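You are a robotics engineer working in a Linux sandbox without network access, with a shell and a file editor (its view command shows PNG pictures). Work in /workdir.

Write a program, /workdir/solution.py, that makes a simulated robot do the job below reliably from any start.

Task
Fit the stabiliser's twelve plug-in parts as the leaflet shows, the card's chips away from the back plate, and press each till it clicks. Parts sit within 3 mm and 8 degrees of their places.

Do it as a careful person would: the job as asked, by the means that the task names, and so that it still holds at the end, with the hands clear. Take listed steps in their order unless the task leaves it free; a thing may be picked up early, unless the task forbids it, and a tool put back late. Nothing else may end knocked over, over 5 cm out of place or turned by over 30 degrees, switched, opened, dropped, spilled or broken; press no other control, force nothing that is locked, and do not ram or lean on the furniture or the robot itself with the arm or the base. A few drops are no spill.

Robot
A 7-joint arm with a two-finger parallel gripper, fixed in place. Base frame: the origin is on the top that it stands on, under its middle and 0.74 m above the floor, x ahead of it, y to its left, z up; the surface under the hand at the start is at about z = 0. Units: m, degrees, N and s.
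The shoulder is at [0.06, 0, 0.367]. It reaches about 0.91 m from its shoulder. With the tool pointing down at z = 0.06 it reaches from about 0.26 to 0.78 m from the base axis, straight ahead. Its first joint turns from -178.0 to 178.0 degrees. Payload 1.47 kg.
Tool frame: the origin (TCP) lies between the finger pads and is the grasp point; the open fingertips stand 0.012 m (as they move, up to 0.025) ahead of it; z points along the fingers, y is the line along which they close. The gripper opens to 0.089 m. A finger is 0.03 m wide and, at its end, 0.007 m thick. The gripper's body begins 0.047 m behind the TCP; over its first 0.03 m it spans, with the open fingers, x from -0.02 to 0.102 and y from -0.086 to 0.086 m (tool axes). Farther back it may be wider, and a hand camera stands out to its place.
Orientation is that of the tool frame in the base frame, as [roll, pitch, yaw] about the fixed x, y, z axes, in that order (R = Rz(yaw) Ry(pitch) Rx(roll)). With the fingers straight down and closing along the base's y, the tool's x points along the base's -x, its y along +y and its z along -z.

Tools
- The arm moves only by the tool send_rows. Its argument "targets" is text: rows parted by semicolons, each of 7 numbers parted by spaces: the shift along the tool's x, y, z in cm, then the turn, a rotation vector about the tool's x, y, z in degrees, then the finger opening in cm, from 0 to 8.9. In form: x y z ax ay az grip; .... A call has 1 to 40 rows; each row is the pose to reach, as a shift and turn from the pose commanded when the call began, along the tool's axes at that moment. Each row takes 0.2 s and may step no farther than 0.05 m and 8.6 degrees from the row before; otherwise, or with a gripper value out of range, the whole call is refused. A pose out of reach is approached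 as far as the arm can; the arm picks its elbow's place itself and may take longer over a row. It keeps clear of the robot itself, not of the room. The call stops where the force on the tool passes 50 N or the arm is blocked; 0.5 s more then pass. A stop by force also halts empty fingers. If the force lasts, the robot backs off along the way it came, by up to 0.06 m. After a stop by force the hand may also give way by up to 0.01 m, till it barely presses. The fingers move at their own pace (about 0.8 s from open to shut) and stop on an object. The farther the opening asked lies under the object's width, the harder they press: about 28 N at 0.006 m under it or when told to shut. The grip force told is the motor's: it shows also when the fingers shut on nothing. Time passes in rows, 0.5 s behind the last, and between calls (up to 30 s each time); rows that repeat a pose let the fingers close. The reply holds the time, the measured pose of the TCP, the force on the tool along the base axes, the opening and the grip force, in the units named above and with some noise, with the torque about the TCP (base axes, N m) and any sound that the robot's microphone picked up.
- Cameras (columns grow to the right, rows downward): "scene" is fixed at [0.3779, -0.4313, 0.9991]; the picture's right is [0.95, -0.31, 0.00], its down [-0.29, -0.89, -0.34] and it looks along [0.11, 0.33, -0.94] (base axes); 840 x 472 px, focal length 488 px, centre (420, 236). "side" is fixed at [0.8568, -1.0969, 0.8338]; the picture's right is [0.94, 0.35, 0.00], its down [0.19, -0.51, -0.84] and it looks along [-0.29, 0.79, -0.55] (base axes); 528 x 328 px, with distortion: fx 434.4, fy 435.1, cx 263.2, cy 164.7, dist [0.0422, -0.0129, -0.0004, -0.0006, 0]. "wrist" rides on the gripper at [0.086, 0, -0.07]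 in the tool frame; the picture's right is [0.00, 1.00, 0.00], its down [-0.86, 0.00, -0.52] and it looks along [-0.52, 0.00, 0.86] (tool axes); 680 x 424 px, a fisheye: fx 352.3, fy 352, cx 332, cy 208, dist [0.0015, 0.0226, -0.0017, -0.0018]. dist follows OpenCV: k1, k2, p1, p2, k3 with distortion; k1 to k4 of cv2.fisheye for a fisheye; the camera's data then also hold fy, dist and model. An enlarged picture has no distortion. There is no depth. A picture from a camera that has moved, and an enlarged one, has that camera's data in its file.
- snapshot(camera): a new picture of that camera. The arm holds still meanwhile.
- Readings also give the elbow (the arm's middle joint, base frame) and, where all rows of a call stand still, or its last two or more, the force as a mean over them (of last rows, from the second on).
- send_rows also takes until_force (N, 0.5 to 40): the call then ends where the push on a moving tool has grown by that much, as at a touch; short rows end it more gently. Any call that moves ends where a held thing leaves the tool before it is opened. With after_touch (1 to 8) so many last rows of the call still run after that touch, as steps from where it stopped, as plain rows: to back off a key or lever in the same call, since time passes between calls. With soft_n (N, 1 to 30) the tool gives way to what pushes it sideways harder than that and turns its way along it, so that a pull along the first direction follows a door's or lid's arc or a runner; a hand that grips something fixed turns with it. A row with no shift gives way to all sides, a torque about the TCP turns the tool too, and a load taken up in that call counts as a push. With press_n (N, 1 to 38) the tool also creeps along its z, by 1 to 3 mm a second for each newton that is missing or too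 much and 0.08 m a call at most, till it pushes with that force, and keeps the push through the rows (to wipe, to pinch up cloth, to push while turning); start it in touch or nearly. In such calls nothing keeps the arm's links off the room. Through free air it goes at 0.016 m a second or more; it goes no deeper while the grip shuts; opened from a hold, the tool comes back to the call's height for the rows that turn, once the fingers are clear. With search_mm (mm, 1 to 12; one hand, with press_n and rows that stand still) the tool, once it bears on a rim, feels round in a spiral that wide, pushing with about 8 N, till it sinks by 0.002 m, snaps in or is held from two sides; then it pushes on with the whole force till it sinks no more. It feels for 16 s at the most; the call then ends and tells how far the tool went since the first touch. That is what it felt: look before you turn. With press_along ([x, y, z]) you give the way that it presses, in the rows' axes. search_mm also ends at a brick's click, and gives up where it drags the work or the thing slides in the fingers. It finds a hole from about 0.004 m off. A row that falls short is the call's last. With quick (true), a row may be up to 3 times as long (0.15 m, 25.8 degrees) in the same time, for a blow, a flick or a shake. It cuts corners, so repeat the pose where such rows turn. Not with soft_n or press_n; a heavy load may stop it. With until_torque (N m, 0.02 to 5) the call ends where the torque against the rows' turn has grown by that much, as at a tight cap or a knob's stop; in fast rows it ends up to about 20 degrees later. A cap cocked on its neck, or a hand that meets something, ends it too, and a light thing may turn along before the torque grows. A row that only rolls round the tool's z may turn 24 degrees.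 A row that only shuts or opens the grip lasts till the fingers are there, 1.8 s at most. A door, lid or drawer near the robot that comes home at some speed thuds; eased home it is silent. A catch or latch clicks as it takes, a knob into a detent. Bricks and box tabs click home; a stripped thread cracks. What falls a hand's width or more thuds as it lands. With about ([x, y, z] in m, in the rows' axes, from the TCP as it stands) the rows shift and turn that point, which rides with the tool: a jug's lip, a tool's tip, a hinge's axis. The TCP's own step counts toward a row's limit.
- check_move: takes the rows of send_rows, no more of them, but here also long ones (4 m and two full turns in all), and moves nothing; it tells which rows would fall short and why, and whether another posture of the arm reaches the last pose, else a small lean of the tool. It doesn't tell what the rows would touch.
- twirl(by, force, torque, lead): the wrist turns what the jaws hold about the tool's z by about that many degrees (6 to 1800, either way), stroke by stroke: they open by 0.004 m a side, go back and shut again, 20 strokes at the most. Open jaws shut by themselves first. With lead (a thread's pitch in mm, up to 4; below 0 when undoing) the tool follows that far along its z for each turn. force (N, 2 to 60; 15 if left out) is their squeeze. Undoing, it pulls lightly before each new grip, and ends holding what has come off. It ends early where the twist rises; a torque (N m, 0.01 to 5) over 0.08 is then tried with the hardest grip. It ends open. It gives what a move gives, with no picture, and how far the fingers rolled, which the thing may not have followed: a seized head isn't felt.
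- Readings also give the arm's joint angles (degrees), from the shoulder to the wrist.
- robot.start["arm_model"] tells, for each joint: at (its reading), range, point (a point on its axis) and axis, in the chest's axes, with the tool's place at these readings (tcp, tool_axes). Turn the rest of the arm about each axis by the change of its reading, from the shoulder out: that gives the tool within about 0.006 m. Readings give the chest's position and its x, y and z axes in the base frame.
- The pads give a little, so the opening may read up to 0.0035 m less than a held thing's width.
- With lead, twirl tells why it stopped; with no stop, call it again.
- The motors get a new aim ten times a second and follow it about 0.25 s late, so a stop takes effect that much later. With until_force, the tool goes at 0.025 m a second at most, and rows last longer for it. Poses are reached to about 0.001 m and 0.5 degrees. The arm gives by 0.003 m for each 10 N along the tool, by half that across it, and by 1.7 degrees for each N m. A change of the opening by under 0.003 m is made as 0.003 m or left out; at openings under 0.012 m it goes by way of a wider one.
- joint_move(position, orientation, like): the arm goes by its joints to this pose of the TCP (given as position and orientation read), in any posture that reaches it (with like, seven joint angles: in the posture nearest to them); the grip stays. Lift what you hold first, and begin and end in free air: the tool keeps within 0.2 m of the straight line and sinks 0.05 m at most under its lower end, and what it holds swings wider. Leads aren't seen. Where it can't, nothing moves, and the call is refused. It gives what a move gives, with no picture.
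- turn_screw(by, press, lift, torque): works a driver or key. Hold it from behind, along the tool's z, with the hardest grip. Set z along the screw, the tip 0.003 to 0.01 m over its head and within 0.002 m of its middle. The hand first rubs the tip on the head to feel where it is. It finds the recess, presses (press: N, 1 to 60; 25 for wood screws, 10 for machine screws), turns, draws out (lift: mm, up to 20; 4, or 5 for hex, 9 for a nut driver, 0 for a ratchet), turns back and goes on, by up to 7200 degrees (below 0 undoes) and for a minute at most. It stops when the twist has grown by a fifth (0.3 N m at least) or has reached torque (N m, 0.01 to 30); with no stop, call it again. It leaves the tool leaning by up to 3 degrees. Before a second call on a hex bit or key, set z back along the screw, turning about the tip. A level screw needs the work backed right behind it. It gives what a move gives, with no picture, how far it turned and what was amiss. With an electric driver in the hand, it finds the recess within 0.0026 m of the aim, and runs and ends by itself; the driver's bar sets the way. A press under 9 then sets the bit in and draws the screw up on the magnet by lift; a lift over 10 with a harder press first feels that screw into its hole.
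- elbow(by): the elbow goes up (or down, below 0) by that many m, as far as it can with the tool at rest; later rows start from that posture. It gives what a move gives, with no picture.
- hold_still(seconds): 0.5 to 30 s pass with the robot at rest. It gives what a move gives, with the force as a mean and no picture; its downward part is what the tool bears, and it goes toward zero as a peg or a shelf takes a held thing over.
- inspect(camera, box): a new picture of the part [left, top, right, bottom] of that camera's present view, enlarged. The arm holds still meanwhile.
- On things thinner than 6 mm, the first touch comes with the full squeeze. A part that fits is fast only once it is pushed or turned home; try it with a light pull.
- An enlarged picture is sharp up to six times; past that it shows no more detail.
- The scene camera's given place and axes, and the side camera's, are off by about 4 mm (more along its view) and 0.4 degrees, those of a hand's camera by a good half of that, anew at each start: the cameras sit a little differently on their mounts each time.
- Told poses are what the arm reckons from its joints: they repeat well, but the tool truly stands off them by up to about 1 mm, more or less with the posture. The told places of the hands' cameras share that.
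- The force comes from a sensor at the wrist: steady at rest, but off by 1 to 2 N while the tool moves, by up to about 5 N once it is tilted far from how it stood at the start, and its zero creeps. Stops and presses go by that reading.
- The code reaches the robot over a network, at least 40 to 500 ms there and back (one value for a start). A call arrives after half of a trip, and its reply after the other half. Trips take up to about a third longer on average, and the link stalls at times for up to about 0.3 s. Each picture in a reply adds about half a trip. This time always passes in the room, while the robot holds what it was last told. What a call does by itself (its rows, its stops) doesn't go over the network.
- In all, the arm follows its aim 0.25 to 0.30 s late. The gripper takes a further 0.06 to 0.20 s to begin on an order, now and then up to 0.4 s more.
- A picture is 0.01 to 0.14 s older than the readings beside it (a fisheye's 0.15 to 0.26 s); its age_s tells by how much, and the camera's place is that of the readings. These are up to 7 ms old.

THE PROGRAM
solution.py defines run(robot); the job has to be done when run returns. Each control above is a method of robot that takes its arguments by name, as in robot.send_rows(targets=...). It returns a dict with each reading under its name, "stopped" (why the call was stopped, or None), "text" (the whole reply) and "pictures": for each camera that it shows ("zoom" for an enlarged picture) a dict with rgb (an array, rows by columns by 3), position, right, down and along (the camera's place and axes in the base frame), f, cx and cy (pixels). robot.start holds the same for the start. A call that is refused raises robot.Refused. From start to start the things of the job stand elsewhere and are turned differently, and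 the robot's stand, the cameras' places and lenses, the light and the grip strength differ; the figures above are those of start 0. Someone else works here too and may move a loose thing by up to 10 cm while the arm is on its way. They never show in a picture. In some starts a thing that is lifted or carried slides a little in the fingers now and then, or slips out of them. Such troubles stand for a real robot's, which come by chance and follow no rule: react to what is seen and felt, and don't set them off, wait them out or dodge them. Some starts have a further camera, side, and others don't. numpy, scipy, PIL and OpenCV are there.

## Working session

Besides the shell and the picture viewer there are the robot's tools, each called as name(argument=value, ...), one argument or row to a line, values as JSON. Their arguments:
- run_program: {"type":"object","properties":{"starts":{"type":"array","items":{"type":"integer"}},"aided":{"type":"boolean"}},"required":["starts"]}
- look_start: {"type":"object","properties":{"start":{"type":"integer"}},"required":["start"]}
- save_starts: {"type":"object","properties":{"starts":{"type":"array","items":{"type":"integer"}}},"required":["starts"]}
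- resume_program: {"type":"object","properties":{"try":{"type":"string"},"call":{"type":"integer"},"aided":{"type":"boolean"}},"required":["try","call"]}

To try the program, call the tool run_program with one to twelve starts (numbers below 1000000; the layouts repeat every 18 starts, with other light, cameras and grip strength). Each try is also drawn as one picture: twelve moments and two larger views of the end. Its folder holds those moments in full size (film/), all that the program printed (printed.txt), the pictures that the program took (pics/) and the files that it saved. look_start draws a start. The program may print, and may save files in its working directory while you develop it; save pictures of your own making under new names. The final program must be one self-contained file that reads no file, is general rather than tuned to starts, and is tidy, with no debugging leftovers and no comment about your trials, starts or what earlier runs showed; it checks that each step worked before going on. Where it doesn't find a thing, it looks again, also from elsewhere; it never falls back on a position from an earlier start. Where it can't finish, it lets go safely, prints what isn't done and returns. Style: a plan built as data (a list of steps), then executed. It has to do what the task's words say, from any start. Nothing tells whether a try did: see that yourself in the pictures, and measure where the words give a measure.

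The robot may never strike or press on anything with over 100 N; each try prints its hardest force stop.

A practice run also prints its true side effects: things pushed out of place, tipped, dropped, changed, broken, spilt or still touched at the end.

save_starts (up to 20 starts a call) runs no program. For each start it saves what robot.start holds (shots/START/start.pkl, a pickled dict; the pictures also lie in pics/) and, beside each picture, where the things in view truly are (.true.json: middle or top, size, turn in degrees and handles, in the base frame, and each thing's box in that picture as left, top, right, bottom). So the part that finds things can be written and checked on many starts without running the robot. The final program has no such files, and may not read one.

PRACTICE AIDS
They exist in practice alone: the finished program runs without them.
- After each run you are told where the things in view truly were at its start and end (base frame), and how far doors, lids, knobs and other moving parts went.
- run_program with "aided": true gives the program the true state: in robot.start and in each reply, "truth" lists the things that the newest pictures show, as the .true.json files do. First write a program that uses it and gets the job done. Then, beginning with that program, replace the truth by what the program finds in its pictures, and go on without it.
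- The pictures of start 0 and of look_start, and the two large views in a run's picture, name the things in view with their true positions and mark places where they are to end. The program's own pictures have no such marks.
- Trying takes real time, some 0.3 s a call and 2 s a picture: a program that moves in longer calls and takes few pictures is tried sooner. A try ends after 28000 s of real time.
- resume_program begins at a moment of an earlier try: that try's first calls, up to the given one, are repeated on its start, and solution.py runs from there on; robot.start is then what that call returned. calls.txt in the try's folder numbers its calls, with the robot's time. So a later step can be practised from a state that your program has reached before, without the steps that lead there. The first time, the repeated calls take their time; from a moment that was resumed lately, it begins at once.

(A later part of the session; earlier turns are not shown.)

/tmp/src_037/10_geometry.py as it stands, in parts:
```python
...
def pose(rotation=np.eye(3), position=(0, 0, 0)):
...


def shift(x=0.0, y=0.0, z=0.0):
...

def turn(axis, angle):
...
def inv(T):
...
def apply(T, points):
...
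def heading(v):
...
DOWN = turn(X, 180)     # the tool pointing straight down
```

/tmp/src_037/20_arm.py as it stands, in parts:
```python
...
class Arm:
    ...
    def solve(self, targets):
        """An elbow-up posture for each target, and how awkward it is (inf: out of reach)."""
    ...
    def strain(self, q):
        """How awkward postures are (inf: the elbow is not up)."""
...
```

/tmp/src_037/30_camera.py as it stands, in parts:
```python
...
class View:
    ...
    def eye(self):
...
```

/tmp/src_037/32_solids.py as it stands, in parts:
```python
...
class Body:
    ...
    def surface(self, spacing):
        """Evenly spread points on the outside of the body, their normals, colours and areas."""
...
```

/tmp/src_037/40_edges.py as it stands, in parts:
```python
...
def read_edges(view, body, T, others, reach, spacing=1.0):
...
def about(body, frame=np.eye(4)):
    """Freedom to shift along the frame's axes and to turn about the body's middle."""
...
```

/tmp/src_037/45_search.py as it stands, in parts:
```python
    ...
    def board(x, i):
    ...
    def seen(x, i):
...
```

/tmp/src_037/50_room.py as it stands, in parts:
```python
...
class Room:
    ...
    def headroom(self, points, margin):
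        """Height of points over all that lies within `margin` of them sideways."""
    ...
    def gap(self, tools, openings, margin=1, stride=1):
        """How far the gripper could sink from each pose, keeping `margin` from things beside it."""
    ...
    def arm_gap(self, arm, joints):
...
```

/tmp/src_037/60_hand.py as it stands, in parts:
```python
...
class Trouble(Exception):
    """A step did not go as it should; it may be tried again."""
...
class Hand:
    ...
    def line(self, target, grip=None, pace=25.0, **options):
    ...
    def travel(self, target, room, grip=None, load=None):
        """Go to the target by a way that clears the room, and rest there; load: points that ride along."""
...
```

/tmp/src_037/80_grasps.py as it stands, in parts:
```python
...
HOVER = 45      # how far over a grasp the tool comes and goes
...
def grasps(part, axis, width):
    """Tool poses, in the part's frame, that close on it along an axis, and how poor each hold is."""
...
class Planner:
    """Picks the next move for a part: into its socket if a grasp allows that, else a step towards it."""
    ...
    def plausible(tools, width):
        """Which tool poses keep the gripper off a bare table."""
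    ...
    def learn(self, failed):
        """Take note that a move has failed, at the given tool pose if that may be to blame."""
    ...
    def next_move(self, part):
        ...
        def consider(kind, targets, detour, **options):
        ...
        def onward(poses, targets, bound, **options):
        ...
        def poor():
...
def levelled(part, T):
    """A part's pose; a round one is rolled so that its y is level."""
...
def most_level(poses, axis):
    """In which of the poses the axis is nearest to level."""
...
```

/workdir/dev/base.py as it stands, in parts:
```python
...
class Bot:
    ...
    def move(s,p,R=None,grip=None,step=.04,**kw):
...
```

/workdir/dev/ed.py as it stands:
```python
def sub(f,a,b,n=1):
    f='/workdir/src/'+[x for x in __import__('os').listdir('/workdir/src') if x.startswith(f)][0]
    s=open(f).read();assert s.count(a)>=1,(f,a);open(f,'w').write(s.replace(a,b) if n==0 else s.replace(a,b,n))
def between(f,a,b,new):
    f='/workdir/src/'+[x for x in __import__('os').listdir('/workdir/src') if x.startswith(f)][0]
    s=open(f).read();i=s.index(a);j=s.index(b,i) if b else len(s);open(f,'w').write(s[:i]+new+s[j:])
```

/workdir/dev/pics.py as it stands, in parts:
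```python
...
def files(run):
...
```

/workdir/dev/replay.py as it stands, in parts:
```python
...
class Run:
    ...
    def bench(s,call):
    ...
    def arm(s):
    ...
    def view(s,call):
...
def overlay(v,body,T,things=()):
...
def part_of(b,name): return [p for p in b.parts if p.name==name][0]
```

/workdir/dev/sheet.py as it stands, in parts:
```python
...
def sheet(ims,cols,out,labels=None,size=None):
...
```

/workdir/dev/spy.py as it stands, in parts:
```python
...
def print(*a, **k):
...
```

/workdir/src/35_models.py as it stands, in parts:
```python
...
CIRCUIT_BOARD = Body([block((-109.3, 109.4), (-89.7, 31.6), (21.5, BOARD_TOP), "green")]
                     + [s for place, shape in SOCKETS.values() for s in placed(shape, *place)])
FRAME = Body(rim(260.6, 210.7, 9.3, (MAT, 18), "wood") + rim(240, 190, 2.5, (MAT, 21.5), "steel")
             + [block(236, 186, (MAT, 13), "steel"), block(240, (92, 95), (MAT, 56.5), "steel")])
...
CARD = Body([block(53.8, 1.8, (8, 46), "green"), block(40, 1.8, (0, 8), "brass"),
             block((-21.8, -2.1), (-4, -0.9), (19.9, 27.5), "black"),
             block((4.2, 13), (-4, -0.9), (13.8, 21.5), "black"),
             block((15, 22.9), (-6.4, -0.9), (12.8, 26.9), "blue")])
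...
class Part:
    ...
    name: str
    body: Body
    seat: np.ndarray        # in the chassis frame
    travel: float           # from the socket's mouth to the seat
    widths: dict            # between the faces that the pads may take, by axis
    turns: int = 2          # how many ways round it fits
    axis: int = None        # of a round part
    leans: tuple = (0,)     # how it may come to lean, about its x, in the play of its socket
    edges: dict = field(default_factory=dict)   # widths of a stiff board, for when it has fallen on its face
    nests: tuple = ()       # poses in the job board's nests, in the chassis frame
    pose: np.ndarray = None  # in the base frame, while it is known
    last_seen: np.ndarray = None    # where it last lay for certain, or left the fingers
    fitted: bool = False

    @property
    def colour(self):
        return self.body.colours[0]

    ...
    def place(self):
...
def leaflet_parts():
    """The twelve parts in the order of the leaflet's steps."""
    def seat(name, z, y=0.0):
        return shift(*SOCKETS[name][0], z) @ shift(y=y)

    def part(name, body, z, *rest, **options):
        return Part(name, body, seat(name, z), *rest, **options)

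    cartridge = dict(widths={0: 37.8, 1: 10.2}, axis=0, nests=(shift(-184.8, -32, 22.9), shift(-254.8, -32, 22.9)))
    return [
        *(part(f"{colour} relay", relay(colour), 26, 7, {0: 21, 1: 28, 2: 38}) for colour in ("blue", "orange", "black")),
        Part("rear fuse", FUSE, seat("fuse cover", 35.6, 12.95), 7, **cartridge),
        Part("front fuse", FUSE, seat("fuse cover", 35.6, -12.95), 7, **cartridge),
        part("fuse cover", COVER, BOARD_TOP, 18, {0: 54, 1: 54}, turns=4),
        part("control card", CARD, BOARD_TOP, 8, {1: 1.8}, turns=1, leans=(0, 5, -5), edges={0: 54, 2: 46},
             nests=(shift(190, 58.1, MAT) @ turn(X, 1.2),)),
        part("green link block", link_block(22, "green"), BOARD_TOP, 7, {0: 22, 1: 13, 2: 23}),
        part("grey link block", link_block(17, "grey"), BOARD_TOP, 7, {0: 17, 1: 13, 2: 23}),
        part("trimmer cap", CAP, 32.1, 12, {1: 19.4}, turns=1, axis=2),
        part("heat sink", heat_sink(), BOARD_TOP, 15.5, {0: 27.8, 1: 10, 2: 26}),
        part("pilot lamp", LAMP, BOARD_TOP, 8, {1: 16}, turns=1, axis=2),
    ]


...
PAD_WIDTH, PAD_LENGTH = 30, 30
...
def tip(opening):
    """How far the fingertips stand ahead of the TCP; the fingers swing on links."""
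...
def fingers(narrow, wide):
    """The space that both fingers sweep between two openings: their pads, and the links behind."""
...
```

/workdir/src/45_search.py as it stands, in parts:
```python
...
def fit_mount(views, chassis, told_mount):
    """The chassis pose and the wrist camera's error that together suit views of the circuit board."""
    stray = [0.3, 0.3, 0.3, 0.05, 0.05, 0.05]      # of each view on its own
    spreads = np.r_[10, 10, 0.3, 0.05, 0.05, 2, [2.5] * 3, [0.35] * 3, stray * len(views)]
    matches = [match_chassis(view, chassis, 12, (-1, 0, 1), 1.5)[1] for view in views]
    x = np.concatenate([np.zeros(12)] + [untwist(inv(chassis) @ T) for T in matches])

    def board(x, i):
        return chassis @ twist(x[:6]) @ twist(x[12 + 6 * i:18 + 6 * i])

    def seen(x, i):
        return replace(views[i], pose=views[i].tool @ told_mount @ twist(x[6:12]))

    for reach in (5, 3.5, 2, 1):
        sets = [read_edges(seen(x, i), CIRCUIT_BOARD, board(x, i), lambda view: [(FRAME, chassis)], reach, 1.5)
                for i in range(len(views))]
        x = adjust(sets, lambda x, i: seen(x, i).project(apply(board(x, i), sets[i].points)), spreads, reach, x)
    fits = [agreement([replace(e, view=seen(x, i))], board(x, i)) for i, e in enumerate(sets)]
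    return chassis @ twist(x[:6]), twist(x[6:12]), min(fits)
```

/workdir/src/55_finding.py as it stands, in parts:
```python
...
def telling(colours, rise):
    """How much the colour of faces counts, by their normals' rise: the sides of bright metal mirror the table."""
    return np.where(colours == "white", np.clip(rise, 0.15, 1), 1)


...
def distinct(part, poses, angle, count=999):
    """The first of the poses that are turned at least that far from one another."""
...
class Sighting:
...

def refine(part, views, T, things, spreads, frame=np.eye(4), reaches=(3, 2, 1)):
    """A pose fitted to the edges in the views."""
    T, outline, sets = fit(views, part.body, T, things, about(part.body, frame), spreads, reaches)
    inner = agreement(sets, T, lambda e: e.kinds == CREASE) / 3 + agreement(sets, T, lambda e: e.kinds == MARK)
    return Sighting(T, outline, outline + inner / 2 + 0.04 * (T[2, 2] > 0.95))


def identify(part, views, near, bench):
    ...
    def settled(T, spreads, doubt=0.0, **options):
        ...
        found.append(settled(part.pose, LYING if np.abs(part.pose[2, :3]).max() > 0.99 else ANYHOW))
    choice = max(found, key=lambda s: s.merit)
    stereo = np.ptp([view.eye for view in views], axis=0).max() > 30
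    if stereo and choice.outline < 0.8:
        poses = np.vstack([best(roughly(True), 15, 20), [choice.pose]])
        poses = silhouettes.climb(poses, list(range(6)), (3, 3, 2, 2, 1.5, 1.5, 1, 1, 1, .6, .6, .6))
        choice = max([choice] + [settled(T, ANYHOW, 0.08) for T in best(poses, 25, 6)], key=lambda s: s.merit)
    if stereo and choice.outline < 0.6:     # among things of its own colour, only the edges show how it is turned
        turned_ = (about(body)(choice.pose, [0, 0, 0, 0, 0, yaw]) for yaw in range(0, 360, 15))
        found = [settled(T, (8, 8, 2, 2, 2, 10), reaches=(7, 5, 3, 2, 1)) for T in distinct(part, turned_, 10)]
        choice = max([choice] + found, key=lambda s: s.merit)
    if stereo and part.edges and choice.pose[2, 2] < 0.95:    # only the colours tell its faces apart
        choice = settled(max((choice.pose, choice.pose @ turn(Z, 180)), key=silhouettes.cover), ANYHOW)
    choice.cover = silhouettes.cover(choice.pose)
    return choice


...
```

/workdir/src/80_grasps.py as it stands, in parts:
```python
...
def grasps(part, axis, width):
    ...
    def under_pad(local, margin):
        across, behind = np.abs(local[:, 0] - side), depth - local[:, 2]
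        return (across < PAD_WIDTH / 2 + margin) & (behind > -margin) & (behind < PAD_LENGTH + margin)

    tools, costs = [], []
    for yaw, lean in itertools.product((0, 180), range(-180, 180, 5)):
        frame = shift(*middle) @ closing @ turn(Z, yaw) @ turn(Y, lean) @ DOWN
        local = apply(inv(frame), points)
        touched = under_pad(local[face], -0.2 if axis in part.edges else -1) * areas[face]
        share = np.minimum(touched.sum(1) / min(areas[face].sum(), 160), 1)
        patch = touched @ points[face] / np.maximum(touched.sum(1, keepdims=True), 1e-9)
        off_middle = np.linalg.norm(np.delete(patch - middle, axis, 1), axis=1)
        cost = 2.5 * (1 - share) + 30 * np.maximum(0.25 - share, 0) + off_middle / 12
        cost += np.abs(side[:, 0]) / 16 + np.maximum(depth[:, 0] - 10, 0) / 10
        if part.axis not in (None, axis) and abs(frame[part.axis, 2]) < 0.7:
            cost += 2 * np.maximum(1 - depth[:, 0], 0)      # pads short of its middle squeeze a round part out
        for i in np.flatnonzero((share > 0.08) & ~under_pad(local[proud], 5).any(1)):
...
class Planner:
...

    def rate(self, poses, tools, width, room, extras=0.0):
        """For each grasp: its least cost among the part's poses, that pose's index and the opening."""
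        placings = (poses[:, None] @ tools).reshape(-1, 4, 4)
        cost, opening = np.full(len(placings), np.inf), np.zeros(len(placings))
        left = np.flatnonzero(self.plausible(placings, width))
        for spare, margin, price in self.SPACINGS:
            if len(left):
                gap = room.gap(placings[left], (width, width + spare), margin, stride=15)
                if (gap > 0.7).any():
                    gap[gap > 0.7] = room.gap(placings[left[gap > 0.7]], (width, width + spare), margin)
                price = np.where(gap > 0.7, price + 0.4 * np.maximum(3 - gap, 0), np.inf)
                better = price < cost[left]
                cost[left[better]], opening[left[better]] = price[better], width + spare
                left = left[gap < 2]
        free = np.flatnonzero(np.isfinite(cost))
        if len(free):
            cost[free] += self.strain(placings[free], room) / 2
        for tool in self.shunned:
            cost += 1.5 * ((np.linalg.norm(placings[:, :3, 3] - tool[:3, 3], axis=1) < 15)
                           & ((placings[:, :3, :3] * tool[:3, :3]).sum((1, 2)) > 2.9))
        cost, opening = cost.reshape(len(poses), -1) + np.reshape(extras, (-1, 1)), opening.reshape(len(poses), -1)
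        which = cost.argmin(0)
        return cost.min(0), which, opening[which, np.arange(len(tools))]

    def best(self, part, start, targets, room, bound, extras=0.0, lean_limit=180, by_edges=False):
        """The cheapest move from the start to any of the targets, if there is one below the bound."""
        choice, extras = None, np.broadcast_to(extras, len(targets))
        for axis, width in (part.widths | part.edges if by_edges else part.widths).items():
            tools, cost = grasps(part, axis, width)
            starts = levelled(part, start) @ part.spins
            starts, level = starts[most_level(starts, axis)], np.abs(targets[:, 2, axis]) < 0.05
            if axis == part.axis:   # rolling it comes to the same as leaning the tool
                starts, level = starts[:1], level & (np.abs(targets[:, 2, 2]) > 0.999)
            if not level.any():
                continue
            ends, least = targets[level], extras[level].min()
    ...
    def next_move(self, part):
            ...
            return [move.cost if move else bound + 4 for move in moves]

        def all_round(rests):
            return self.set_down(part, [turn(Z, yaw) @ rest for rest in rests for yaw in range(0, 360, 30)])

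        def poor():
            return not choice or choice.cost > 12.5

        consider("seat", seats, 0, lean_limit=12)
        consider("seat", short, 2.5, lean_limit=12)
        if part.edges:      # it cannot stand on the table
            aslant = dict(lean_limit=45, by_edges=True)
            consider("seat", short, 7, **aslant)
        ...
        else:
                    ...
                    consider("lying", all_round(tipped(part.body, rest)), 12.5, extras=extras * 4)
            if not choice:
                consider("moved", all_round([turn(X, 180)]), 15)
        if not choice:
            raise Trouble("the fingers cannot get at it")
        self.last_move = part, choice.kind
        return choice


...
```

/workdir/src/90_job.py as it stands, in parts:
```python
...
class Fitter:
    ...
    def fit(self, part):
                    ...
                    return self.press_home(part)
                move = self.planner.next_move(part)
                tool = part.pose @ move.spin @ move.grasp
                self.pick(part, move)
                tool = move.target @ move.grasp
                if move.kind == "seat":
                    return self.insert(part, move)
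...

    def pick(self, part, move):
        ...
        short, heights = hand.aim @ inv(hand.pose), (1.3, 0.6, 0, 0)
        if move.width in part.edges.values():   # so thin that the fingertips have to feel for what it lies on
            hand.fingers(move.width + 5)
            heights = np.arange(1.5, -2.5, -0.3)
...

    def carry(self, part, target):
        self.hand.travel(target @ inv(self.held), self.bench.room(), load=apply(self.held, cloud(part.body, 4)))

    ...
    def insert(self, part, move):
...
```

```bash
cd /workdir && sed -n '/^ 345/,/^ 392/p' runs/037_start0/log.txt | cut -c1-200; sed -n '/^ 926/,/^ 953/p' runs/037_start7/log.txt | cut -c1-200; sed -n '/^ 881/,/^1032/p' runs/037_start9/log.txt | cut -c1-200; cat dev/pics.py dev/lib.py dev/s2.py
```

```text
 345  seated True 0.65 [ 0.1  0.7 -1.6 -0.   0.3 -0.5] truth-est [-0.5 -0.   0.4]
 345 FRONT FUSE real 435
 351  study True ['0.80/1.37/0.92', '0.68/1.35/0.88'] at [-255.1  -32.2   22.9] up [ 0  0 10] truth-est [-0.2 -0.3  0.3]
 351  move seat cost 5.9 w 37.8 16 16 lean 0 0 tip [-0. -8. -1.]
 354  glance 0.74 [0.6 0.2 0. ]
 361  picked 37.9 28N
 361  DROP [-91.7 -68.4  59.5]
 366 SAID front fuse: drop
 368 FRONT FUSE real 458
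 377  survey; missing []
 384  study True ['0.63/1.22/0.87', '0.78/1.22/0.65'] at [-119.1 -140.2   16. ] up [ 0  3 -9] truth-est [-0.   0.3  0. ]
 384 SAID front fuse: the fingers cannot get at it
 386 FRONT FUSE real 498
 392  study True ['0.77/1.24/0.65', '0.76/1.27/0.64'] at [-118.7 -140.1   16.4] up [ 0  5 -8] truth-est [-0.3  0.5 -0.4]
 926 SAID pilot lamp: drop
 928 PILOT LAMP real 1035
 936  survey; missing []
 942  study True ['0.71/0.83/0.46', '0.73/0.88/0.34'] at [ 16.3 -59.2  31.1] up [ 0 10  0] truth-est [ 1.  -1.1 -0.2]
 942 SAID pilot lamp: the fingers cannot get at it
 944 PILOT LAMP real 1050
 953  study True ['0.72/0.84/0.43', '0.72/0.87/0.34', '0.67/0.82/0.34'] at [ 16.2 -59.2  31.1] up [ 0 10  0] truth-est [ 0.9 -1.2 -0.2]
 881 SAID heat sink: drop
 883 HEAT SINK real 1042
 892  survey; missing []
 906  study False ['0.48/0.74/0.16', '0.37/0.78/0.02', '0.31/0.59/-0.08', '0.36/0.62/-0.16'] at [-300.1  116.9   25. ] up [-10   0   0] truth-est [ 336.4 -200.3   10.8]
 915  survey; missing []
 929  study False ['0.51/0.74/0.18', '0.38/0.72/0.02', '0.30/0.58/-0.06', '0.34/0.56/-0.13'] at [-299.2  116.8   25. ] up [-10   0   0] truth-est [ 335.5 -200.3   10.8]
 959  sweep; missing []
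 959 SAID heat sink: the camera cannot get there
 961 HEAT SINK real 1135
 961 SAID heat sink: the camera cannot get there
 972  survey; missing []
 972 HEAT SINK real 1147
 986  study False ['0.50/0.74/0.18', '0.37/0.76/0.04', '0.32/0.57/-0.04', '0.25/0.57/-0.55'] at [-299.3  116.5   25. ] up [-10   0   0] truth-est [ 335.5 -200.    10.8]
 995  survey; missing []
1006  study False ['0.46/0.74/0.15', '0.39/0.77/0.03', '0.27/0.55/-0.57'] at [-303.2  117.3   25. ] up [-10   0   0] truth-est [ 339.5 -200.8   10.8]
1015  survey; missing []
1029  study True ['0.48/0.73/0.18', '0.36/0.71/0.04', '0.32/0.59/-0.08', '0.80/0.72/0.15'] at [-298.5  119.2    5.2] up [ 0 10 -1] truth-est [ 334.8 -202.6   30.7]
1029 SAID heat sink: the fingers cannot get at it
1030 GAVE UP
1032 PILOT LAMP real 1237
"""pics.py RUN call call ... : sheet of the pictures taken at those calls"""
import sys,glob,cv2,re
sys.path.insert(0,'/workdir/dev')
from sheet import sheet
def files(run):
    d=sorted(glob.glob(f'/workdir/runs/{run}*'))[0]
    calls=[int(l.split()[0]) for l in open(d+'/spy.txt') if ' inspect ' in l]
    F=sorted(glob.glob(d+'/pics/*_zoom.png'),key=lambda f:int(re.findall(r'(\d+)_zoom',f)[0]))
    return dict(zip(calls,F[len(F)-len(calls):] if len(F)>len(calls) else F))
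if __name__=='__main__':
    M=files(sys.argv[1]);C=[int(c) for c in sys.argv[2:]]
    if len(C)==2 and C[1]<0: C=[c for c in M if C[0]<=c<=-C[1]]
    sheet([cv2.imread(M[c])[...,::-1] for c in C],min(len(C),4),'/workdir/dev/out.png',C,(380,340))
import glob,pickle,sys,time,json,os
sys.path.insert(0,'/workdir/dev')
for _f in sorted(glob.glob('/workdir/src/*.py')): exec(compile(open(_f).read(),_f,'exec'))
from sheet import sheet,last
np.set_printoptions(suppress=True,precision=2,linewidth=170)
def start(s): return pickle.load(open(f'/workdir/shots/{s}/start.pkl','rb'))
def views(run):
    d=glob.glob(f'/workdir/runs/{run:03d}_*')[0] if isinstance(run,int) else run
    out=[]
    for v in pickle.load(open(d+'/views.pkl','rb')):
        V=View(cv2.imdecode(v['rgb'],1),v['pose'],v['f'],v['centre'],v['tool'],[] if v['tool'] is None else [(b,v['tool']) for b in fingers(*[round(v['opening'])]*2)]);V.name=v['name'];V.info=v;out.append(V)
    return out
"""s2.py RUN c0 c1 NAME x y z : identify in the wrist views between two calls, near a chassis place"""
from replay import *
np.set_printoptions(suppress=True,precision=1,linewidth=200)
def show(items):
    ims=[];tags=[]
    for run,c0,c1,name,near in items:
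        R=Run(run);b=R.bench(c1);p=part_of(b,name);p.pose=None
        C=[c for c in R.M if c0<c<=c1 and 'wrist' in R.lines[c]][:2];V=[R.view(c) for c in C]
        s=identify(p,V,b.at(*near),b)
        print(run,C,name,'%.2f/%.2f/%.2f'%(s.outline,s.merit,s.cover),apply(inv(b.chassis)@s.pose,p.body.middle),(s.pose[2,:3]*10).round(),flush=True)
        for v,c in zip(V,C): ims.append(overlay(v,p.body,s.pose));tags.append(f'{run[4:]} {c}')
    sheet(ims,4,'/workdir/dev/out.png',tags,(400,330))
if __name__=='__main__':
    show(eval(sys.argv[1]))
```

```bash
cd /workdir/dev && cat > o1.py <<'E'
from pics import *
ims=[];tags=[]
for run,a,b in (('037_start0',377,384),('037_start7',936,942),('037_start1',300,312),('037_start9',300,317)):
    M=files(run);C=[c for c in M if a<c<=b][-2:]
    ims+=[cv2.imread(M[c])[...,::-1] for c in C];tags+=[f'{run[4:]} {c}' for c in C]
sheet(ims,4,'/workdir/dev/out.png',tags,(400,340))
E
python3 o1.py
```

```text
(no output)
```

View /workdir/dev/out.png

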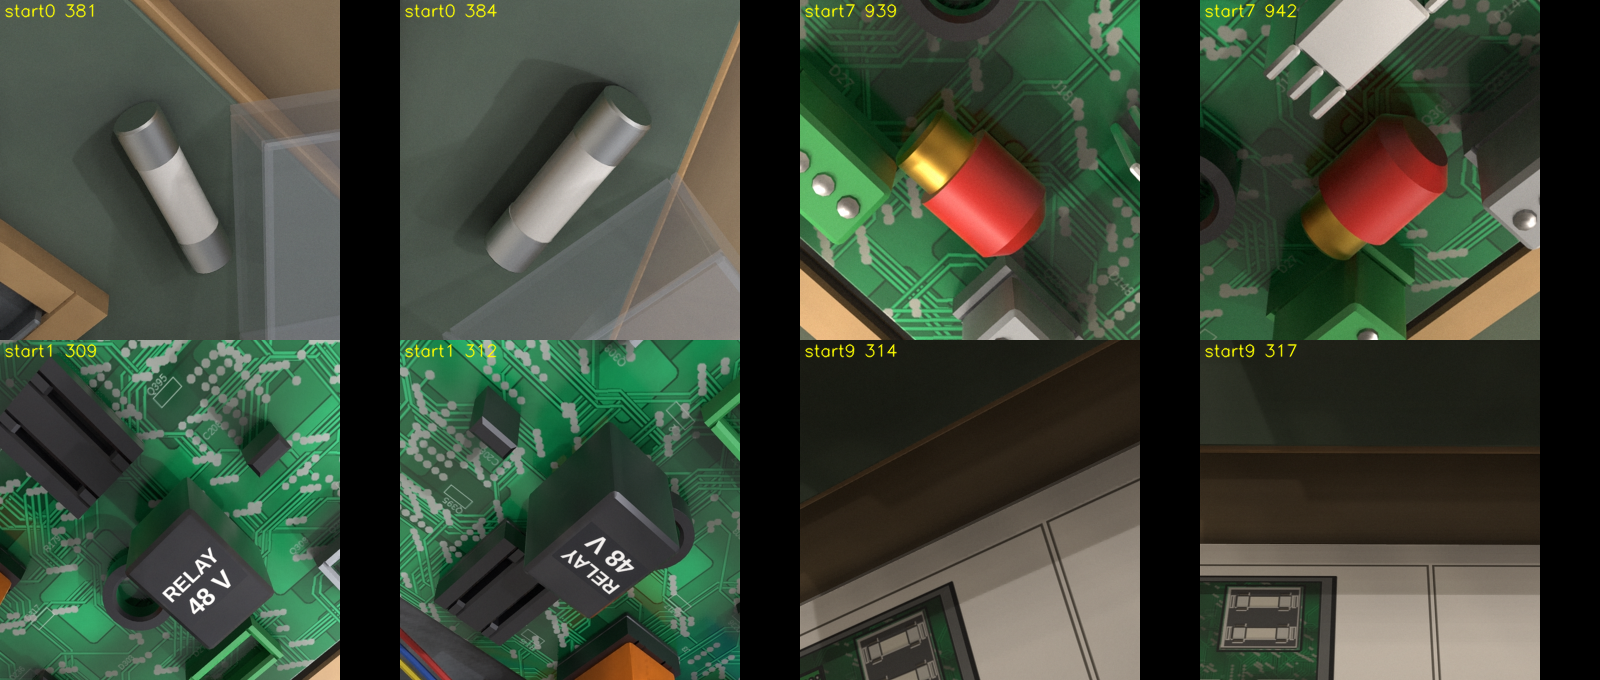

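```bash
cd /workdir/dev && cat > /tmp/e.py <<'E'
import sys; sys.path.insert(0,'/workdir/dev')
from ed import *
sub('55','''    """How much the colour of faces counts, by their normals' rise: the sides of bright metal mirror the table."""
    return np.where(colours == "white", np.clip(rise, 0.15, 1), 1)''','''    """How much the colour of faces counts, by their normals' rise: glossy sides mirror what they stand on."""
    return np.where(np.isin(colours, ("white", "black")), np.clip(rise, 0.15, 1), 1)''')
sub('55','def refine(part, views, T, things, spreads, frame=np.eye(4), reaches=(3, 2, 1)):','def refine(part, views, T, things, spreads, reaches=(3, 2, 1)):')
sub('55','about(part.body, frame), spreads, reaches)','about(part.body), spreads, reaches)')
sub('55','''        turned_ = (about(body)(choice.pose, [0, 0, 0, 0, 0, yaw]) for yaw in range(0, 360, 15))
        found = [settled(T, (8, 8, 2, 2, 2, 10), reaches=(7, 5, 3, 2, 1)) for T in distinct(part, turned_, 10)]''','''        poses = (about(body)(choice.pose, [0, 0, 0, 0, 0, yaw]) for yaw in range(0, 360, 15))
        found = [settled(T, (8, 8, 2, 2, 2, 10), reaches=(7, 5, 3, 2, 1)) for T in distinct(part, poses, 10)]''')
E
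python3 /tmp/e.py; cat r1.py; grep -n "truth" ../runs/037_start1/log.txt | sed -n '/ 312 /,/ 480 /p' | head -8 | cut -c1-200; timeout 500 python3 -u s2.py "[('037_start1',300,312,'black relay',(0,-45,40)),('037_start1',320,326,'black relay',(0,-45,40)),('037_start1',360,369,'black relay',(0,-45,40))]"
```

```text
"""regression on logged close-ups of a part, without prior: r1.py NAME [standing]"""
from replay import *
import lib
name=sys.argv[1];only=len(sys.argv)>2
_r=lib.refine;found=[]
def spyr(*a,**k):
    s=_r(*a,**k);found.append(s);return s
lib.refine=spyr
ims=[];tags=[]
for d in sorted(glob.glob('/workdir/runs/02[3468]*')+glob.glob('/workdir/runs/0[3-9]*')):
    if not os.path.exists(d+'/spy.txt') or not glob.glob(d+'/ck*'): continue
    R=Run(os.path.basename(d));cur=None
    for l in open(d+'/log.txt'):
        m=re.match(r' *(\d+) ([A-Z ]+) real',l)
        if m: cur=m.group(2).lower();c0=int(m.group(1))
        if ' survey' in l: c0=int(l.split()[0])
        if cur and cur.endswith(name) and ' study ' in l and 'truth' in l:
            c1=int(l.split()[0]);g=[np.array(x.split(),float) for x in re.findall(r'\[([-\d. ]*)\]',l)]
            b=R.bench(c1);p=part_of(b,cur);p.pose=None;near=apply(b.chassis,g[0])+g[2]
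            if only and not (g[0][1]<-200 and near[2]>9): continue
            C=[c for c in R.M if c0<c<=c1 and 'wrist' in R.lines[c]][:2];V=[R.view(c) for c in C];found.clear();t=time.time()
            s=identify(p,V,near+[1,-1,0],b);rivals=[f for f in found if p.angle(f.pose,s.pose)>45]
            r=max(rivals,key=lambda f:f.merit) if rivals else None
            print(os.path.basename(d)[:3],os.path.basename(d)[9:],c1,'%.2f/%.2f/%.2f'%(s.outline,s.merit,s.cover),(s.pose[2,:3]*10).round().astype(int),'err',(apply(s.pose,p.body.middle)-near).round(1),
                  'rival %.2f %s %d'%(r.merit,(r.pose[2,:3]*10).round().astype(int),p.angle(r.pose,s.pose)) if r else '','%.0fs'%(time.time()-t),flush=True)
            ims.append(overlay(V[-1],p.body,s.pose));tags.append(c1)
sheet(ims[:24],6,'/workdir/dev/out.png',tags[:24],(250,230))
78: 312  study False ['0.33/0.50/-0.34', '0.39/0.53/-0.32'] at [ 13.6 -27.7  42.1] up [ 0  0 10] truth-est [-5.6 -6.7 -0.2]
80: 326  study False ['0.34/0.51/-0.34', '0.38/0.55/-0.47'] at [ 13.7 -27.6  42.1] up [ 0  0 10] truth-est [-5.7 -6.7 -0.1]
83: 369  study False ['0.34/0.38/0.79', '0.32/0.35/0.80', '0.32/0.36/0.78', '0.34/0.39/0.88', '0.33/0.37/0.93', '0.35/0.59/-0.52', '0.85/1.00/0.24', '0.53/0.68/-0.34'] at [ 13.5 -45.9  42.1] up [ 0  0
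88: 414  study False ['0.68/0.81/0.27', '0.52/0.66/-0.33'] at [ 13.7 -44.7  42.1] up [ 0  0 10] truth-est [ 6.4  5.3 -0.2]
90: 431  study False ['0.78/0.93/0.29', '0.57/0.72/-0.48'] at [ 14.  -45.3  42.1] up [ 0  0 10] truth-est [ 6.6  6.  -0.2]
93: 479  study False ['0.29/0.33/0.80', '0.25/0.29/0.82', '0.33/0.36/0.85', '0.36/0.39/0.86', '0.27/0.36/0.79', '0.33/0.57/-0.52', '0.54/0.66/0.17', '0.46/0.60/-0.25', '0.50/0.48/-0.36'] at [ 10.6 -40
96: 489  study True ['0.74/1.45/0.84', '0.75/1.47/0.89'] at [-255.1  -32.    22.9] up [ 0  0 10] truth-est [0.5 0.4 0.1]
100: 503  in hand [0.2 0.  0.2] truth-est [ 0.  -0.4  0.1]
037_start1 [309, 312] black relay 0.62/0.81/0.13 [ 13.7 -36.9  41.9] [-0.  0. 10.]
037_start1 [323, 326] black relay 0.60/0.78/0.23 [ 14.  -36.8  42.1] [-0.  0. 10.]
037_start1 [366, 369] black relay 0.73/0.91/0.34 [ 14.  -36.7  42. ] [-0. -0. 10.]
```

```bash
cd /workdir/dev && timeout 560 python3 -u r1.py 'black relay' 2>&1 | cut -c1-130 | awk '{print}' | tail -75
```

```text
023 18 171 0.81/0.94/0.91 [-10   0   0] err [ 0.3 -0.4 -0.1] rival 0.59 [-10   0   0] 179 1s
023 18 205 0.71/0.88/0.69 [ 0  0 10] err [-0.1 -0.1 -0.3] rival 0.61 [ 0 10 -1] 97 3s
023 19 175 0.86/1.00/0.85 [-10   0   0] err [-0.3 -0.4 -0.5] rival 0.69 [-10   0   0] 179 1s
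023 19 204 0.87/1.00/0.88 [-10   0   0] err [-0.5 -0.1 -0.7] rival 0.63 [-10   0   0] 179 1s
023 19 229 0.83/1.01/0.17 [ 0  0 10] err [-0.9  0.3 -0.2] rival 0.41 [  0   0 -10] 179 0s
023 19 272 0.73/0.83/0.21 [ 0  0 10] err [-0.2 -0.4  0.4]  2s
024 24 156 0.83/0.97/0.84 [-10   0   0] err [ 0.7 -0.5 -0.6] rival 0.61 [-10   0   0] 179 1s
024 24 181 0.89/1.02/0.87 [-10   0   0] err [-0.1 -0.6 -0.4] rival 0.67 [-10   0   0] 179 1s
024 24 204 0.89/1.08/0.32 [ 0  0 10] err [ 0.3 -0.  -0.3] rival 0.48 [  0   0 -10] 179 1s
024 27 201 0.76/0.79/0.61 [-9  0 -4] err [-1.5 -0.1 -0.4] rival 0.61 [-10   0   0] 157 3s
024 27 225 0.79/0.92/0.40 [-10   0   0] err [-0.9  1.2 -0.3] rival 0.55 [-10   1   1] 176 2s
024 27 249 0.84/1.01/0.38 [ 0  0 10] err [-0.8  0.4  0.3] rival 0.41 [  0   0 -10] 177 1s
024 33 201 0.88/1.00/0.89 [-10   0   0] err [0.8 0.3 0.1] rival 0.69 [-10   0   0] 179 1s
024 33 222 0.88/1.02/0.86 [-10   0   0] err [ 0.4 -0.1  0.1] rival 0.66 [-10   0   0] 179 1s
024 33 248 0.75/0.94/0.70 [ 0  0 10] err [0.4 0.2 0.2] rival 0.59 [  0   0 -10] 179 2s
024 33 275 0.78/0.95/0.68 [ 0  0 10] err [0.8 0.1 0.2] rival 0.60 [ -2   0 -10] 171 3s
024 34 181 0.85/1.00/0.85 [-10   0   0] err [ 0.4 -0.8 -0.5] rival 0.69 [-10   0   0] 179 1s
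024 34 204 0.89/1.08/0.67 [ 0  0 10] err [-0.3 -0.6 -0.1] rival 0.80 [ 0  0 10] 89 1s
026 22 164 0.79/0.93/0.84 [-10   0   0] err [ 0.2  0.3 -0.9] rival 0.58 [-10   0   0] 179 2s
026 22 188 0.85/1.02/0.72 [ 0  0 10] err [ 0.   0.3 -0.3] rival 0.41 [  0   0 -10] 179 1s
026 52 232 0.80/0.93/0.88 [-10   0   0] err [ 0.   0.  -0.7] rival 0.58 [-10   0   0] 178 1s
026 52 256 0.82/0.99/0.69 [ 0  0 10] err [-0.2 -0.5 -0.1] rival 0.58 [ 0  0 10] 89 1s
028 20 154 0.74/0.88/0.82 [-10   0   0] err [ 0.3 -0.5 -0.1] rival 0.66 [  1 -10   0] 85 2s
028 20 177 0.91/1.09/0.59 [ 0  0 10] err [-0.4 -0.8 -0.2] rival 0.68 [ 0  0 10] 89 1s
028 21 171 0.84/0.98/0.87 [-10   0   0] err [-0.9 -0.7 -0.5] rival 0.74 [-10   0   0] 179 1s
028 21 193 0.92/1.12/0.70 [ 0  0 10] err [-1.1 -0.6  0. ] rival 0.85 [ 0  0 10] 89 1s
028 25 178 0.87/0.98/0.93 [-10   0   0] err [-0.6  0.2 -0.7] rival 0.62 [-10   0   0] 179 1s
028 25 204 0.89/1.07/0.70 [ 0  0 10] err [-0.2 -0.4 -0.3] rival 0.50 [  0   0 -10] 179 1s
028 42 153 0.80/0.92/0.84 [-10   0   0] err [-0.6 -0.1 -0.3] rival 0.58 [-10   0   0] 179 1s
028 42 183 0.74/0.85/0.86 [-10   0   0] err [-1.  -1.1 -0.8] rival 0.63 [-10  -1   0] 179 2s
028 42 207 0.85/1.02/0.70 [ 0  0 10] err [-1.6  0.6 -0.4] rival 0.50 [  0   0 -10] 179 1s
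037 0 245 0.88/1.00/0.88 [-10   0   0] err [ 0.8 -0.2 -0.4] rival 0.65 [-10   0   0] 179 1s
037 0 264 0.88/1.02/0.91 [-10   0   0] err [ 0.8 -0.4 -0.9] rival 0.65 [-10   0   0] 179 1s
037 0 285 0.88/1.08/0.71 [ 0  0 10] err [ 0.6 -0.6 -0.1] rival 0.62 [ 0  0 10] 89 1s
037 1 252 0.81/0.94/0.81 [-10   0   0] err [-0.3  0.2 -0.2] rival 0.75 [-10   0   0] 179 1s
037 1 282 0.83/1.01/0.69 [ 0  0 10] err [-0.   0.2  0.1] rival 0.57 [ 0  0 10] 87 1s
037 1 312 0.62/0.81/0.13 [ 0  0 10] err [-0.8  0.1  0.1] rival 0.54 [-3 10  0] 91 2s
037 1 326 0.60/0.78/0.23 [ 0  0 10] err [-0.6 -0.   0.2] rival 0.54 [-1  0 10] 89 4s
037 1 369 0.73/0.91/0.34 [ 0  0 10] err [-0.5 -0.   0.1] rival 0.39 [  0   0 -10] 179 2s
037 1 414 0.74/0.93/0.35 [ 0  0 10] err [-0.5  0.2  0.1] rival 0.52 [ 1 10  1] 82 2s
037 1 431 0.74/0.93/0.10 [ 0  0 10] err [-0.6 -0.1  0. ] rival 0.54 [  0   0 -10] 179 2s
037 1 479 0.70/0.89/0.29 [ 0  0 10] err [-0.6 -0.1 -0.1] rival 0.48 [  0   1 -10] 174 2s
037 10 179 0.85/0.99/0.91 [-10   0   0] err [ 0.1 -0.3 -0.2] rival 0.71 [-10   0   0] 179 1s
037 10 202 0.94/1.09/0.76 [-10   0   0] err [-0.1  0.  -0.4] rival 0.81 [-10   0   0] 179 1s
037 10 226 0.86/1.06/0.62 [ 0  0 10] err [-0.2  0.1 -0.1] rival 0.78 [ 0  0 10] 86 1s
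037 2 159 0.77/0.91/0.88 [-10   0   0] err [ 0.3  0.5 -0.7] rival 0.64 [-10   0   0] 179 2s
037 2 170 0.00/0.04/-1.00 [ 0  0 10] err [ 1. -1.  8.] rival 0.04 [ 0  0 10] 45 2s
037 2 187 0.78/0.92/0.50 [-10   0   0] err [ 0.4  0.4 -0.4] rival 0.61 [-10   0   0] 179 2s
037 2 209 0.87/1.07/0.65 [ 0  0 10] err [ 0.7  0.2 -0.3] rival 0.52 [  0   0 -10] 179 1s
037 3 215 0.87/1.01/0.90 [-10   0   0] err [ 0.1  0.3 -0.4] rival 0.67 [-10   0   0] 179 1s
037 3 242 0.87/1.06/0.66 [ 0  0 10] err [ 0.3 -0.7 -0.4] rival 0.66 [ 0  0 10] 89 1s
037 5 186 0.86/1.00/0.88 [-10   0   0] err [ 1.9 -0.3 -0.2] rival 0.60 [-10   0   0] 179 1s
037 5 217 0.88/1.06/0.23 [ 0  0 10] err [ 0.8 -1.4  0. ] rival 0.47 [-10   0   0] 120 1s
037 7 233 0.79/0.92/0.93 [-10   0   0] err [-1.1  1.3 -0.6] rival 0.68 [  1 -10  -1] 82 3s
037 7 256 0.89/1.09/0.75 [ 0  0 10] err [-1.8 -0.1 -0.5] rival 0.61 [  0   0 -10] 179 1s
037 9 227 0.88/0.94/0.68 [-9  0 -5] err [-0.2 -1.1  0.7] rival 0.75 [ 9 -1  4] 173 2s
037 9 252 0.93/1.06/0.88 [-10   0   0] err [-0.7 -0.6 -0.3] rival 0.75 [-10   0   0] 179 1s
037 9 273 0.85/1.03/0.71 [ 0  0 10] err [-1.4 -0.3  0.4] rival 0.49 [  0   0 -10] 178 1s
037 9 317 0.00/0.14/-1.00 [ 0  0 10] err [-0.3 -2.1 -4. ] rival 0.04 [ 0  0 10] 45 2s
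037 9 331 0.00/0.14/-1.00 [ 0  0 10] err [-0.4 -2.  -4. ] rival 0.04 [ 0  0 10] 45 2s
037 9 388 0.00/0.14/-1.00 [ 0  0 10] err [-0.3 -1.9 -4. ] rival 0.04 [ 0  0 10] 45 2s
037 9 449 0.00/0.14/-1.00 [ 0  0 10] err [-0.3 -2.  -4. ] rival 0.04 [ 0  0 10] 45 2s
037 9 478 0.00/0.14/-1.00 [ 0  0 10] err [-0.4 -2.  -4.1] rival 0.04 [ 0  0 10] 45 2s
```

```bash
cd /workdir/dev && cat > /tmp/e.py <<'E'
import sys; sys.path.insert(0,'/workdir/dev')
from ed import *
sub('35','''    edges: dict = field(default_factory=dict)   # widths of a stiff board, for when it has fallen on its face
''','''    shallow: dict = field(default_factory=dict)     # widths that leave the fingertips little to hold by
''')
sub('35','cartridge = dict(widths={0: 37.8, 1: 10.2}, axis=0, nests=(shift(-184.8, -32, 22.9), shift(-254.8, -32, 22.9)))',
 '''cartridge = dict(widths={0: 37.8}, shallow={1: 10.2}, axis=0,
                     nests=(shift(-184.8, -32, 22.9), shift(-254.8, -32, 22.9)))''')
sub('35','edges={0: 54, 2: 46}','shallow={0: 54, 2: 46}')
sub('55','if stereo and part.edges and choice','if stereo and body is CARD and choice')
sub('80','-0.2 if axis in part.edges else -1','-0.2 if axis in part.shallow else -1')
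sub('80','lean_limit=180, by_edges=False):','lean_limit=180, shallow=True):')
sub('80','(part.widths | part.edges if by_edges else part.widths)','(part.widths | part.shallow if shallow else part.widths)')
between('80','        consider("seat", seats, 0, lean_limit=12)','        else:\n            upright','''        consider("seat", seats, 0, lean_limit=12, shallow=False)
        consider("seat", short, 2.5, lean_limit=12, shallow=False)
        if part.shallow:
            consider("seat", short, 7, lean_limit=45)
        if part.body is CARD:       # it cannot stand on the table
            if poor():
                perches = self.perches(part, room)
                consider("lying", perches, 8, extras=onward(perches, short, 8, lean_limit=45))
''')
sub('80','''        if not choice:
            raise Trouble("the fingers cannot get at it")
        self.last_move = part, choice.kind
        return choice
''','''        self.last_move = choice and (part, choice.kind)
        return choice

    def nudge(self, part):
        """Where the shut fingertips start and end a push that takes a hemmed-in part towards the open."""
        room = self.bench.room(part)
        points, normals = part.body.surface(2)[:2]
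        core, points = apply(part.pose, points - 1.5 * normals), apply(part.pose, points)
        upper = points[points[:, 2] > part.place[2]]
        pushes = []
        for way, (yaw, reach), rise in itertools.product(range(0, 360, 15), ((0, PAD_WIDTH / 2), (90, 7)), (0, 3)):
            along = turn(Z, way)[:3, 0]
            behind = part.place + (((points - part.place) @ along).min() - reach - 2) * along + rise * Z
            tool = shift(*behind) @ turn(Z, way + yaw) @ DOWN @ shift(z=-tip(0))
            steps = np.arange(0, 46, 3)[:, None] * along
            free = room.gap(np.array([shift(*step) @ tool for step in steps]), (0, 0)) > 0.7
            sunk = (room.headroom(core + steps[:, None], 0) < 0).sum(1)
            falls = room.headroom(part.place + steps, 0)
            for step in steps[np.logical_and.accumulate(free & (sunk <= sunk[0]) & (falls < falls[0] + 2))][2:]:
                hemmed = np.mean([room.headroom(upper + step, margin) < 0 for margin in (6, 12, 18)])
                cost = 10 * hemmed + rise / 6 + np.linalg.norm(step) / 100
                pushes += [(cost, tool @ turn(Z, roll), step + 2 * along) for roll in (0, 180)]
        if pushes:
            costs, tools, steps = map(np.array, zip(*pushes))
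            costs += self.strain(tools, room) / 2 + self.distrust(tools)
            if np.isfinite(costs.min()):
                return tools[costs.argmin()], steps[costs.argmin()]
        raise Trouble("the fingers cannot get at it")
''')
sub('80','''        for tool in self.shunned:
            cost += 1.5 * ((np.linalg.norm(placings[:, :3, 3] - tool[:3, 3], axis=1) < 15)
                           & ((placings[:, :3, :3] * tool[:3, :3]).sum((1, 2)) > 2.9))
        cost, opening''','''        cost += self.distrust(placings)
        cost, opening''')
sub('80','''    def rate(self''','''    def distrust(self, tools):
        """The price of poses like those that have led to trouble."""
        return 1.5 * sum((np.linalg.norm(tools[:, :3, 3] - other[:3, 3], axis=1) < 15)
                         & ((tools[:, :3, :3] * other[:3, :3]).sum((1, 2)) > 2.9) for other in self.shunned)

    def rate(self''')
sub('90','''                move = self.planner.next_move(part)
''','''                move = self.planner.next_move(part)
                if not move:
                    self.nudge(part)
                    continue
''')
sub('90','''        if move.width in part.edges.values():   # so thin that the fingertips have to feel for what it lies on
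            hand.fingers(move.width + 5)''','''        if move.width in part.shallow.values():     # the fingertips feel for what it lies on
            hand.fingers(move.width + min(move.width / 3, 5))''')
sub('90','''    def carry(self''','''    def nudge(self, part):
        """Push a part that the fingers cannot get round towards the open."""
        hand = self.hand
        tool, step = self.planner.nudge(part)
        hand.travel(shift(z=HOVER) @ tool, self.bench.room(), grip=0)
        if hand.line(tool, pace=4, until_force=5) and hand.line(shift(*step) @ tool, pace=3, until_force=8):
            part.pose = shift(*step) @ part.pose
        self.planner.learn(tool)
        hand.line(shift(z=HOVER) @ hand.aim, pace=10)

    def carry(self''')
sub('55','''        sets = [read_edges(seen(x, i), CIRCUIT_BOARD, board(x, i), lambda view: [(FRAME, chassis)], reach, 1.5)
                for i in range(len(views))]
''','''XX''') if False else None
sub('45','''                for i in range(len(views))]
        x = adjust''','''                for i in range(len(views))]
        if not all(sets):
            raise Trouble("the circuit board is not in the wrist camera's pictures")
        x = adjust''')
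E
python3 /tmp/e.py; grep -n "edges\b" ../src/{35,70,80,90}*.py | grep -v "body.edges"; cat > n1.py <<'E'
"""nudge planning on logged hemmed-in poses"""
from replay import *
np.set_printoptions(suppress=True,precision=1,linewidth=200)
for run,call,name in (('037_start0',392,'front fuse'),('037_start7',953,'pilot lamp')):
    R=Run(run);b=R.bench(call);p=part_of(b,name);P=Planner(R.arm(),b)
    for k in range(4):
        t=time.time();m=P.next_move(p);print(name,apply(inv(b.chassis),p.place),m and (m.kind,round(m.cost,1),m.width),'%.1fs'%(time.time()-t))
        if m: break
        t=time.time();tool,step=P.nudge(p);print('  push from',apply(inv(b.chassis)@tool,[0,0,tip(0)]),'yaw',round(heading((inv(b.chassis)@tool)[:3,0])),'by',step@b.chassis[:3,:3],'%.1fs'%(time.time()-t))
        p.pose=shift(*step)@p.pose;P.learn(tool)
E
timeout 300 python3 -u n1.py
```

```text
../src/80_grasps.py:165:        """Poses of a flat part, the same side up, across a nest: there its edges stand free."""
front fuse [-119.1 -140.2   16. ] None 10.6sTraceback (most recent call last):
  File "/workdir/dev/n1.py", line 9, in <module>
    t=time.time();tool,step=P.nudge(p);print('  push from',apply(inv(b.chassis)@tool,[0,0,tip(0)]),'yaw',round(heading((inv(b.chassis)@tool)[:3,0])),'by',step@b.chassis[:3,:3],'%.1fs'%(time.time()-t))
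                            ~~~~~~~^^^
  File "/workdir/src/80_grasps.py", line 247, in nudge
    raise Trouble("the fingers cannot get at it")
lib.Trouble: the fingers cannot get at it
```

```bash
cd /workdir/dev && cat > n2.py <<'E'
from replay import *
np.set_printoptions(suppress=True,precision=1,linewidth=200)
R=Run('037_start0');b=R.bench(392);p=part_of(b,'front fuse');P=Planner(R.arm(),b);room=b.room(p)
print(p.place,heading(b.chassis[:3,0]),b.chassis[:3,3],heading(p.pose[:3,0]));c=part_of(b,'fuse cover');print(c.place,apply(inv(b.chassis),c.place))
for axis,width in (p.widths|p.shallow).items():
    tools,cost=grasps(p,axis,width);starts=levelled(p,p.pose)@p.spins;starts=starts[most_level(starts,axis)]
    if axis==p.axis: starts=starts[:1]
    pl=(starts[:,None]@tools).reshape(-1,4,4);pl=pl[P.plausible(pl,width)]
    g=room.gap(pl,(width,width+6),1);print(width,len(pl),(g>.7).sum())
    if (g>.7).any():
        s=P.strain(pl[g>.7],room);print(' finite',np.isfinite(s).sum(), np.isfinite(P.arm.solve(pl[g>.7])[1]).sum())
        q,st=P.arm.solve(pl[g>.7]);print(room.arm_gap(P.arm,q).max())
    else: print(np.sort(g)[-5:])
im=np.clip(room.heights*3,0,255).astype('u1').T[::-1];cv2.imwrite('/workdir/dev/out.png',im[200:900,200:1100])
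E
timeout 300 python3 -u n2.py
```

```text
[356.  -98.3  16. ] -45.017943347433125 [539.3 -83.4   0.1] -65.5665303079293
[318.9 -89.8  22.7] [-151.3 -160.4   22.7]
37.8 5005 0
[-16.3 -16.3 -16.3 -16.3 -16.3]
10.2 27108 0
[-13.1 -12.6 -12.6 -12.6 -12.6]
```

```bash
cd /workdir/dev && grep -A3 "FUSE COVER" ../runs/037_start0/log.txt | cut -c1-200 | head; cat >> n2.py <<'E'
print(c.pose[:3,:3],heading((inv(b.chassis)@c.pose)[:3,0]),heading((inv(b.chassis)@p.pose)[:3,0]))
V=[R.view(k) for k in (381,384)]
sheet([overlay(v,c.body,c.pose) for v in V]+[cv2.resize(im[530:650,510:630],(400,400),interpolation=0)[...,None].repeat(3,2)],3,'/workdir/dev/out.png',[1,2,3],(400,400))
E
timeout 300 python3 -u n2.py | tail -3
```

```text
[[-0. -1.  0.]
 [ 1. -0. -0.]
 [ 0.  0.  1.]] 137.76164164357172 -20.548552357584025
```

View /workdir/dev/out.png

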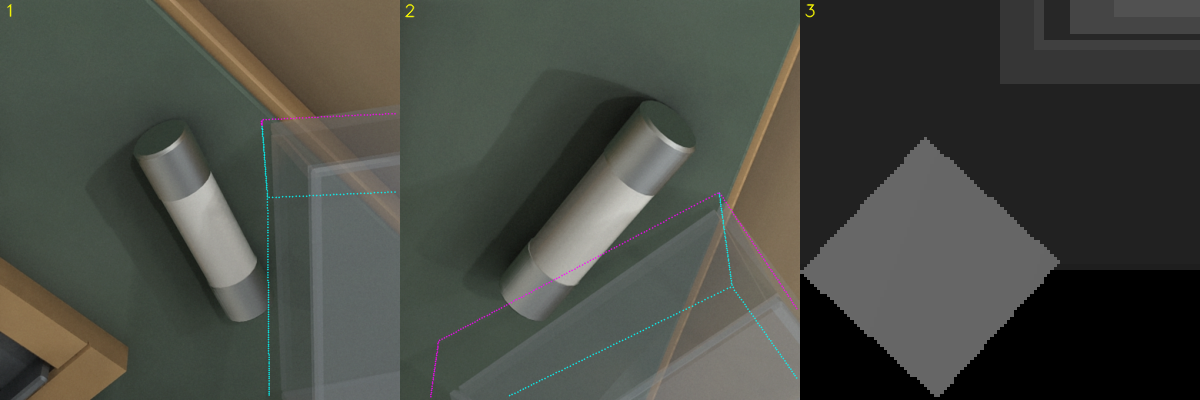

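```bash
cd /workdir/dev && cat > /tmp/e.py <<'E'
import sys; sys.path.insert(0,'/workdir/dev')
from ed import *
between('80','        pushes = []','        if pushes:','''        pushes = []
        for way in range(0, 360, 15):
            frame = shift(*part.place) @ turn(Z, way)
            steps, local = np.arange(0, 46, 3)[:, None] * frame[:3, 0], apply(inv(frame), points)
            sunk, height = (room.headroom(core + steps[:, None], 0) < 0).sum(1), room.headroom(part.place + steps, 0)
            slides = (sunk <= sunk[0]) & (height < height[0] + 2)
            hemmed = np.mean([room.headroom(upper + steps[:, None], margin) < 0 for margin in (6, 12, 18)], (0, 2))
            for (yaw, thick, wide), side, rise in itertools.product(((0, 15, 7), (90, 7, 15)), (0, -.8, .8), (0, 3)):
                rear = local[np.abs(local[:, 1] - side * wide) < wide + 2, 0].min()
                tool = frame @ shift(rear - thick - 2, side * wide, rise) @ turn(Z, yaw) @ DOWN @ shift(z=-tip(0))
                free = room.gap(np.array([shift(*step) @ tool for step in steps]), (0, 0), stride=3) > 0.7
                for i in np.flatnonzero(np.logical_and.accumulate(free & slides))[3:]:
                    cost = 10 * hemmed[i] + abs(side) + rise / 6 + i / 30
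                    pushes += [(cost, tool @ turn(Z, roll), steps[i]) for roll in (0, 180)]
''')
E
python3 /tmp/e.py; timeout 300 python3 -u n1.py
```

```text
front fuse [-119.1 -140.2   16. ] None 11.4sTraceback (most recent call last):
  File "/workdir/dev/n1.py", line 9, in <module>
    t=time.time();tool,step=P.nudge(p);print('  push from',apply(inv(b.chassis)@tool,[0,0,tip(0)]),'yaw',round(heading((inv(b.chassis)@tool)[:3,0])),'by',step@b.chassis[:3,:3],'%.1fs'%(time.time()-t))
                            ~~~~~~~^^^
  File "/workdir/src/80_grasps.py", line 248, in nudge
    raise Trouble("the fingers cannot get at it")
lib.Trouble: the fingers cannot get at it
```

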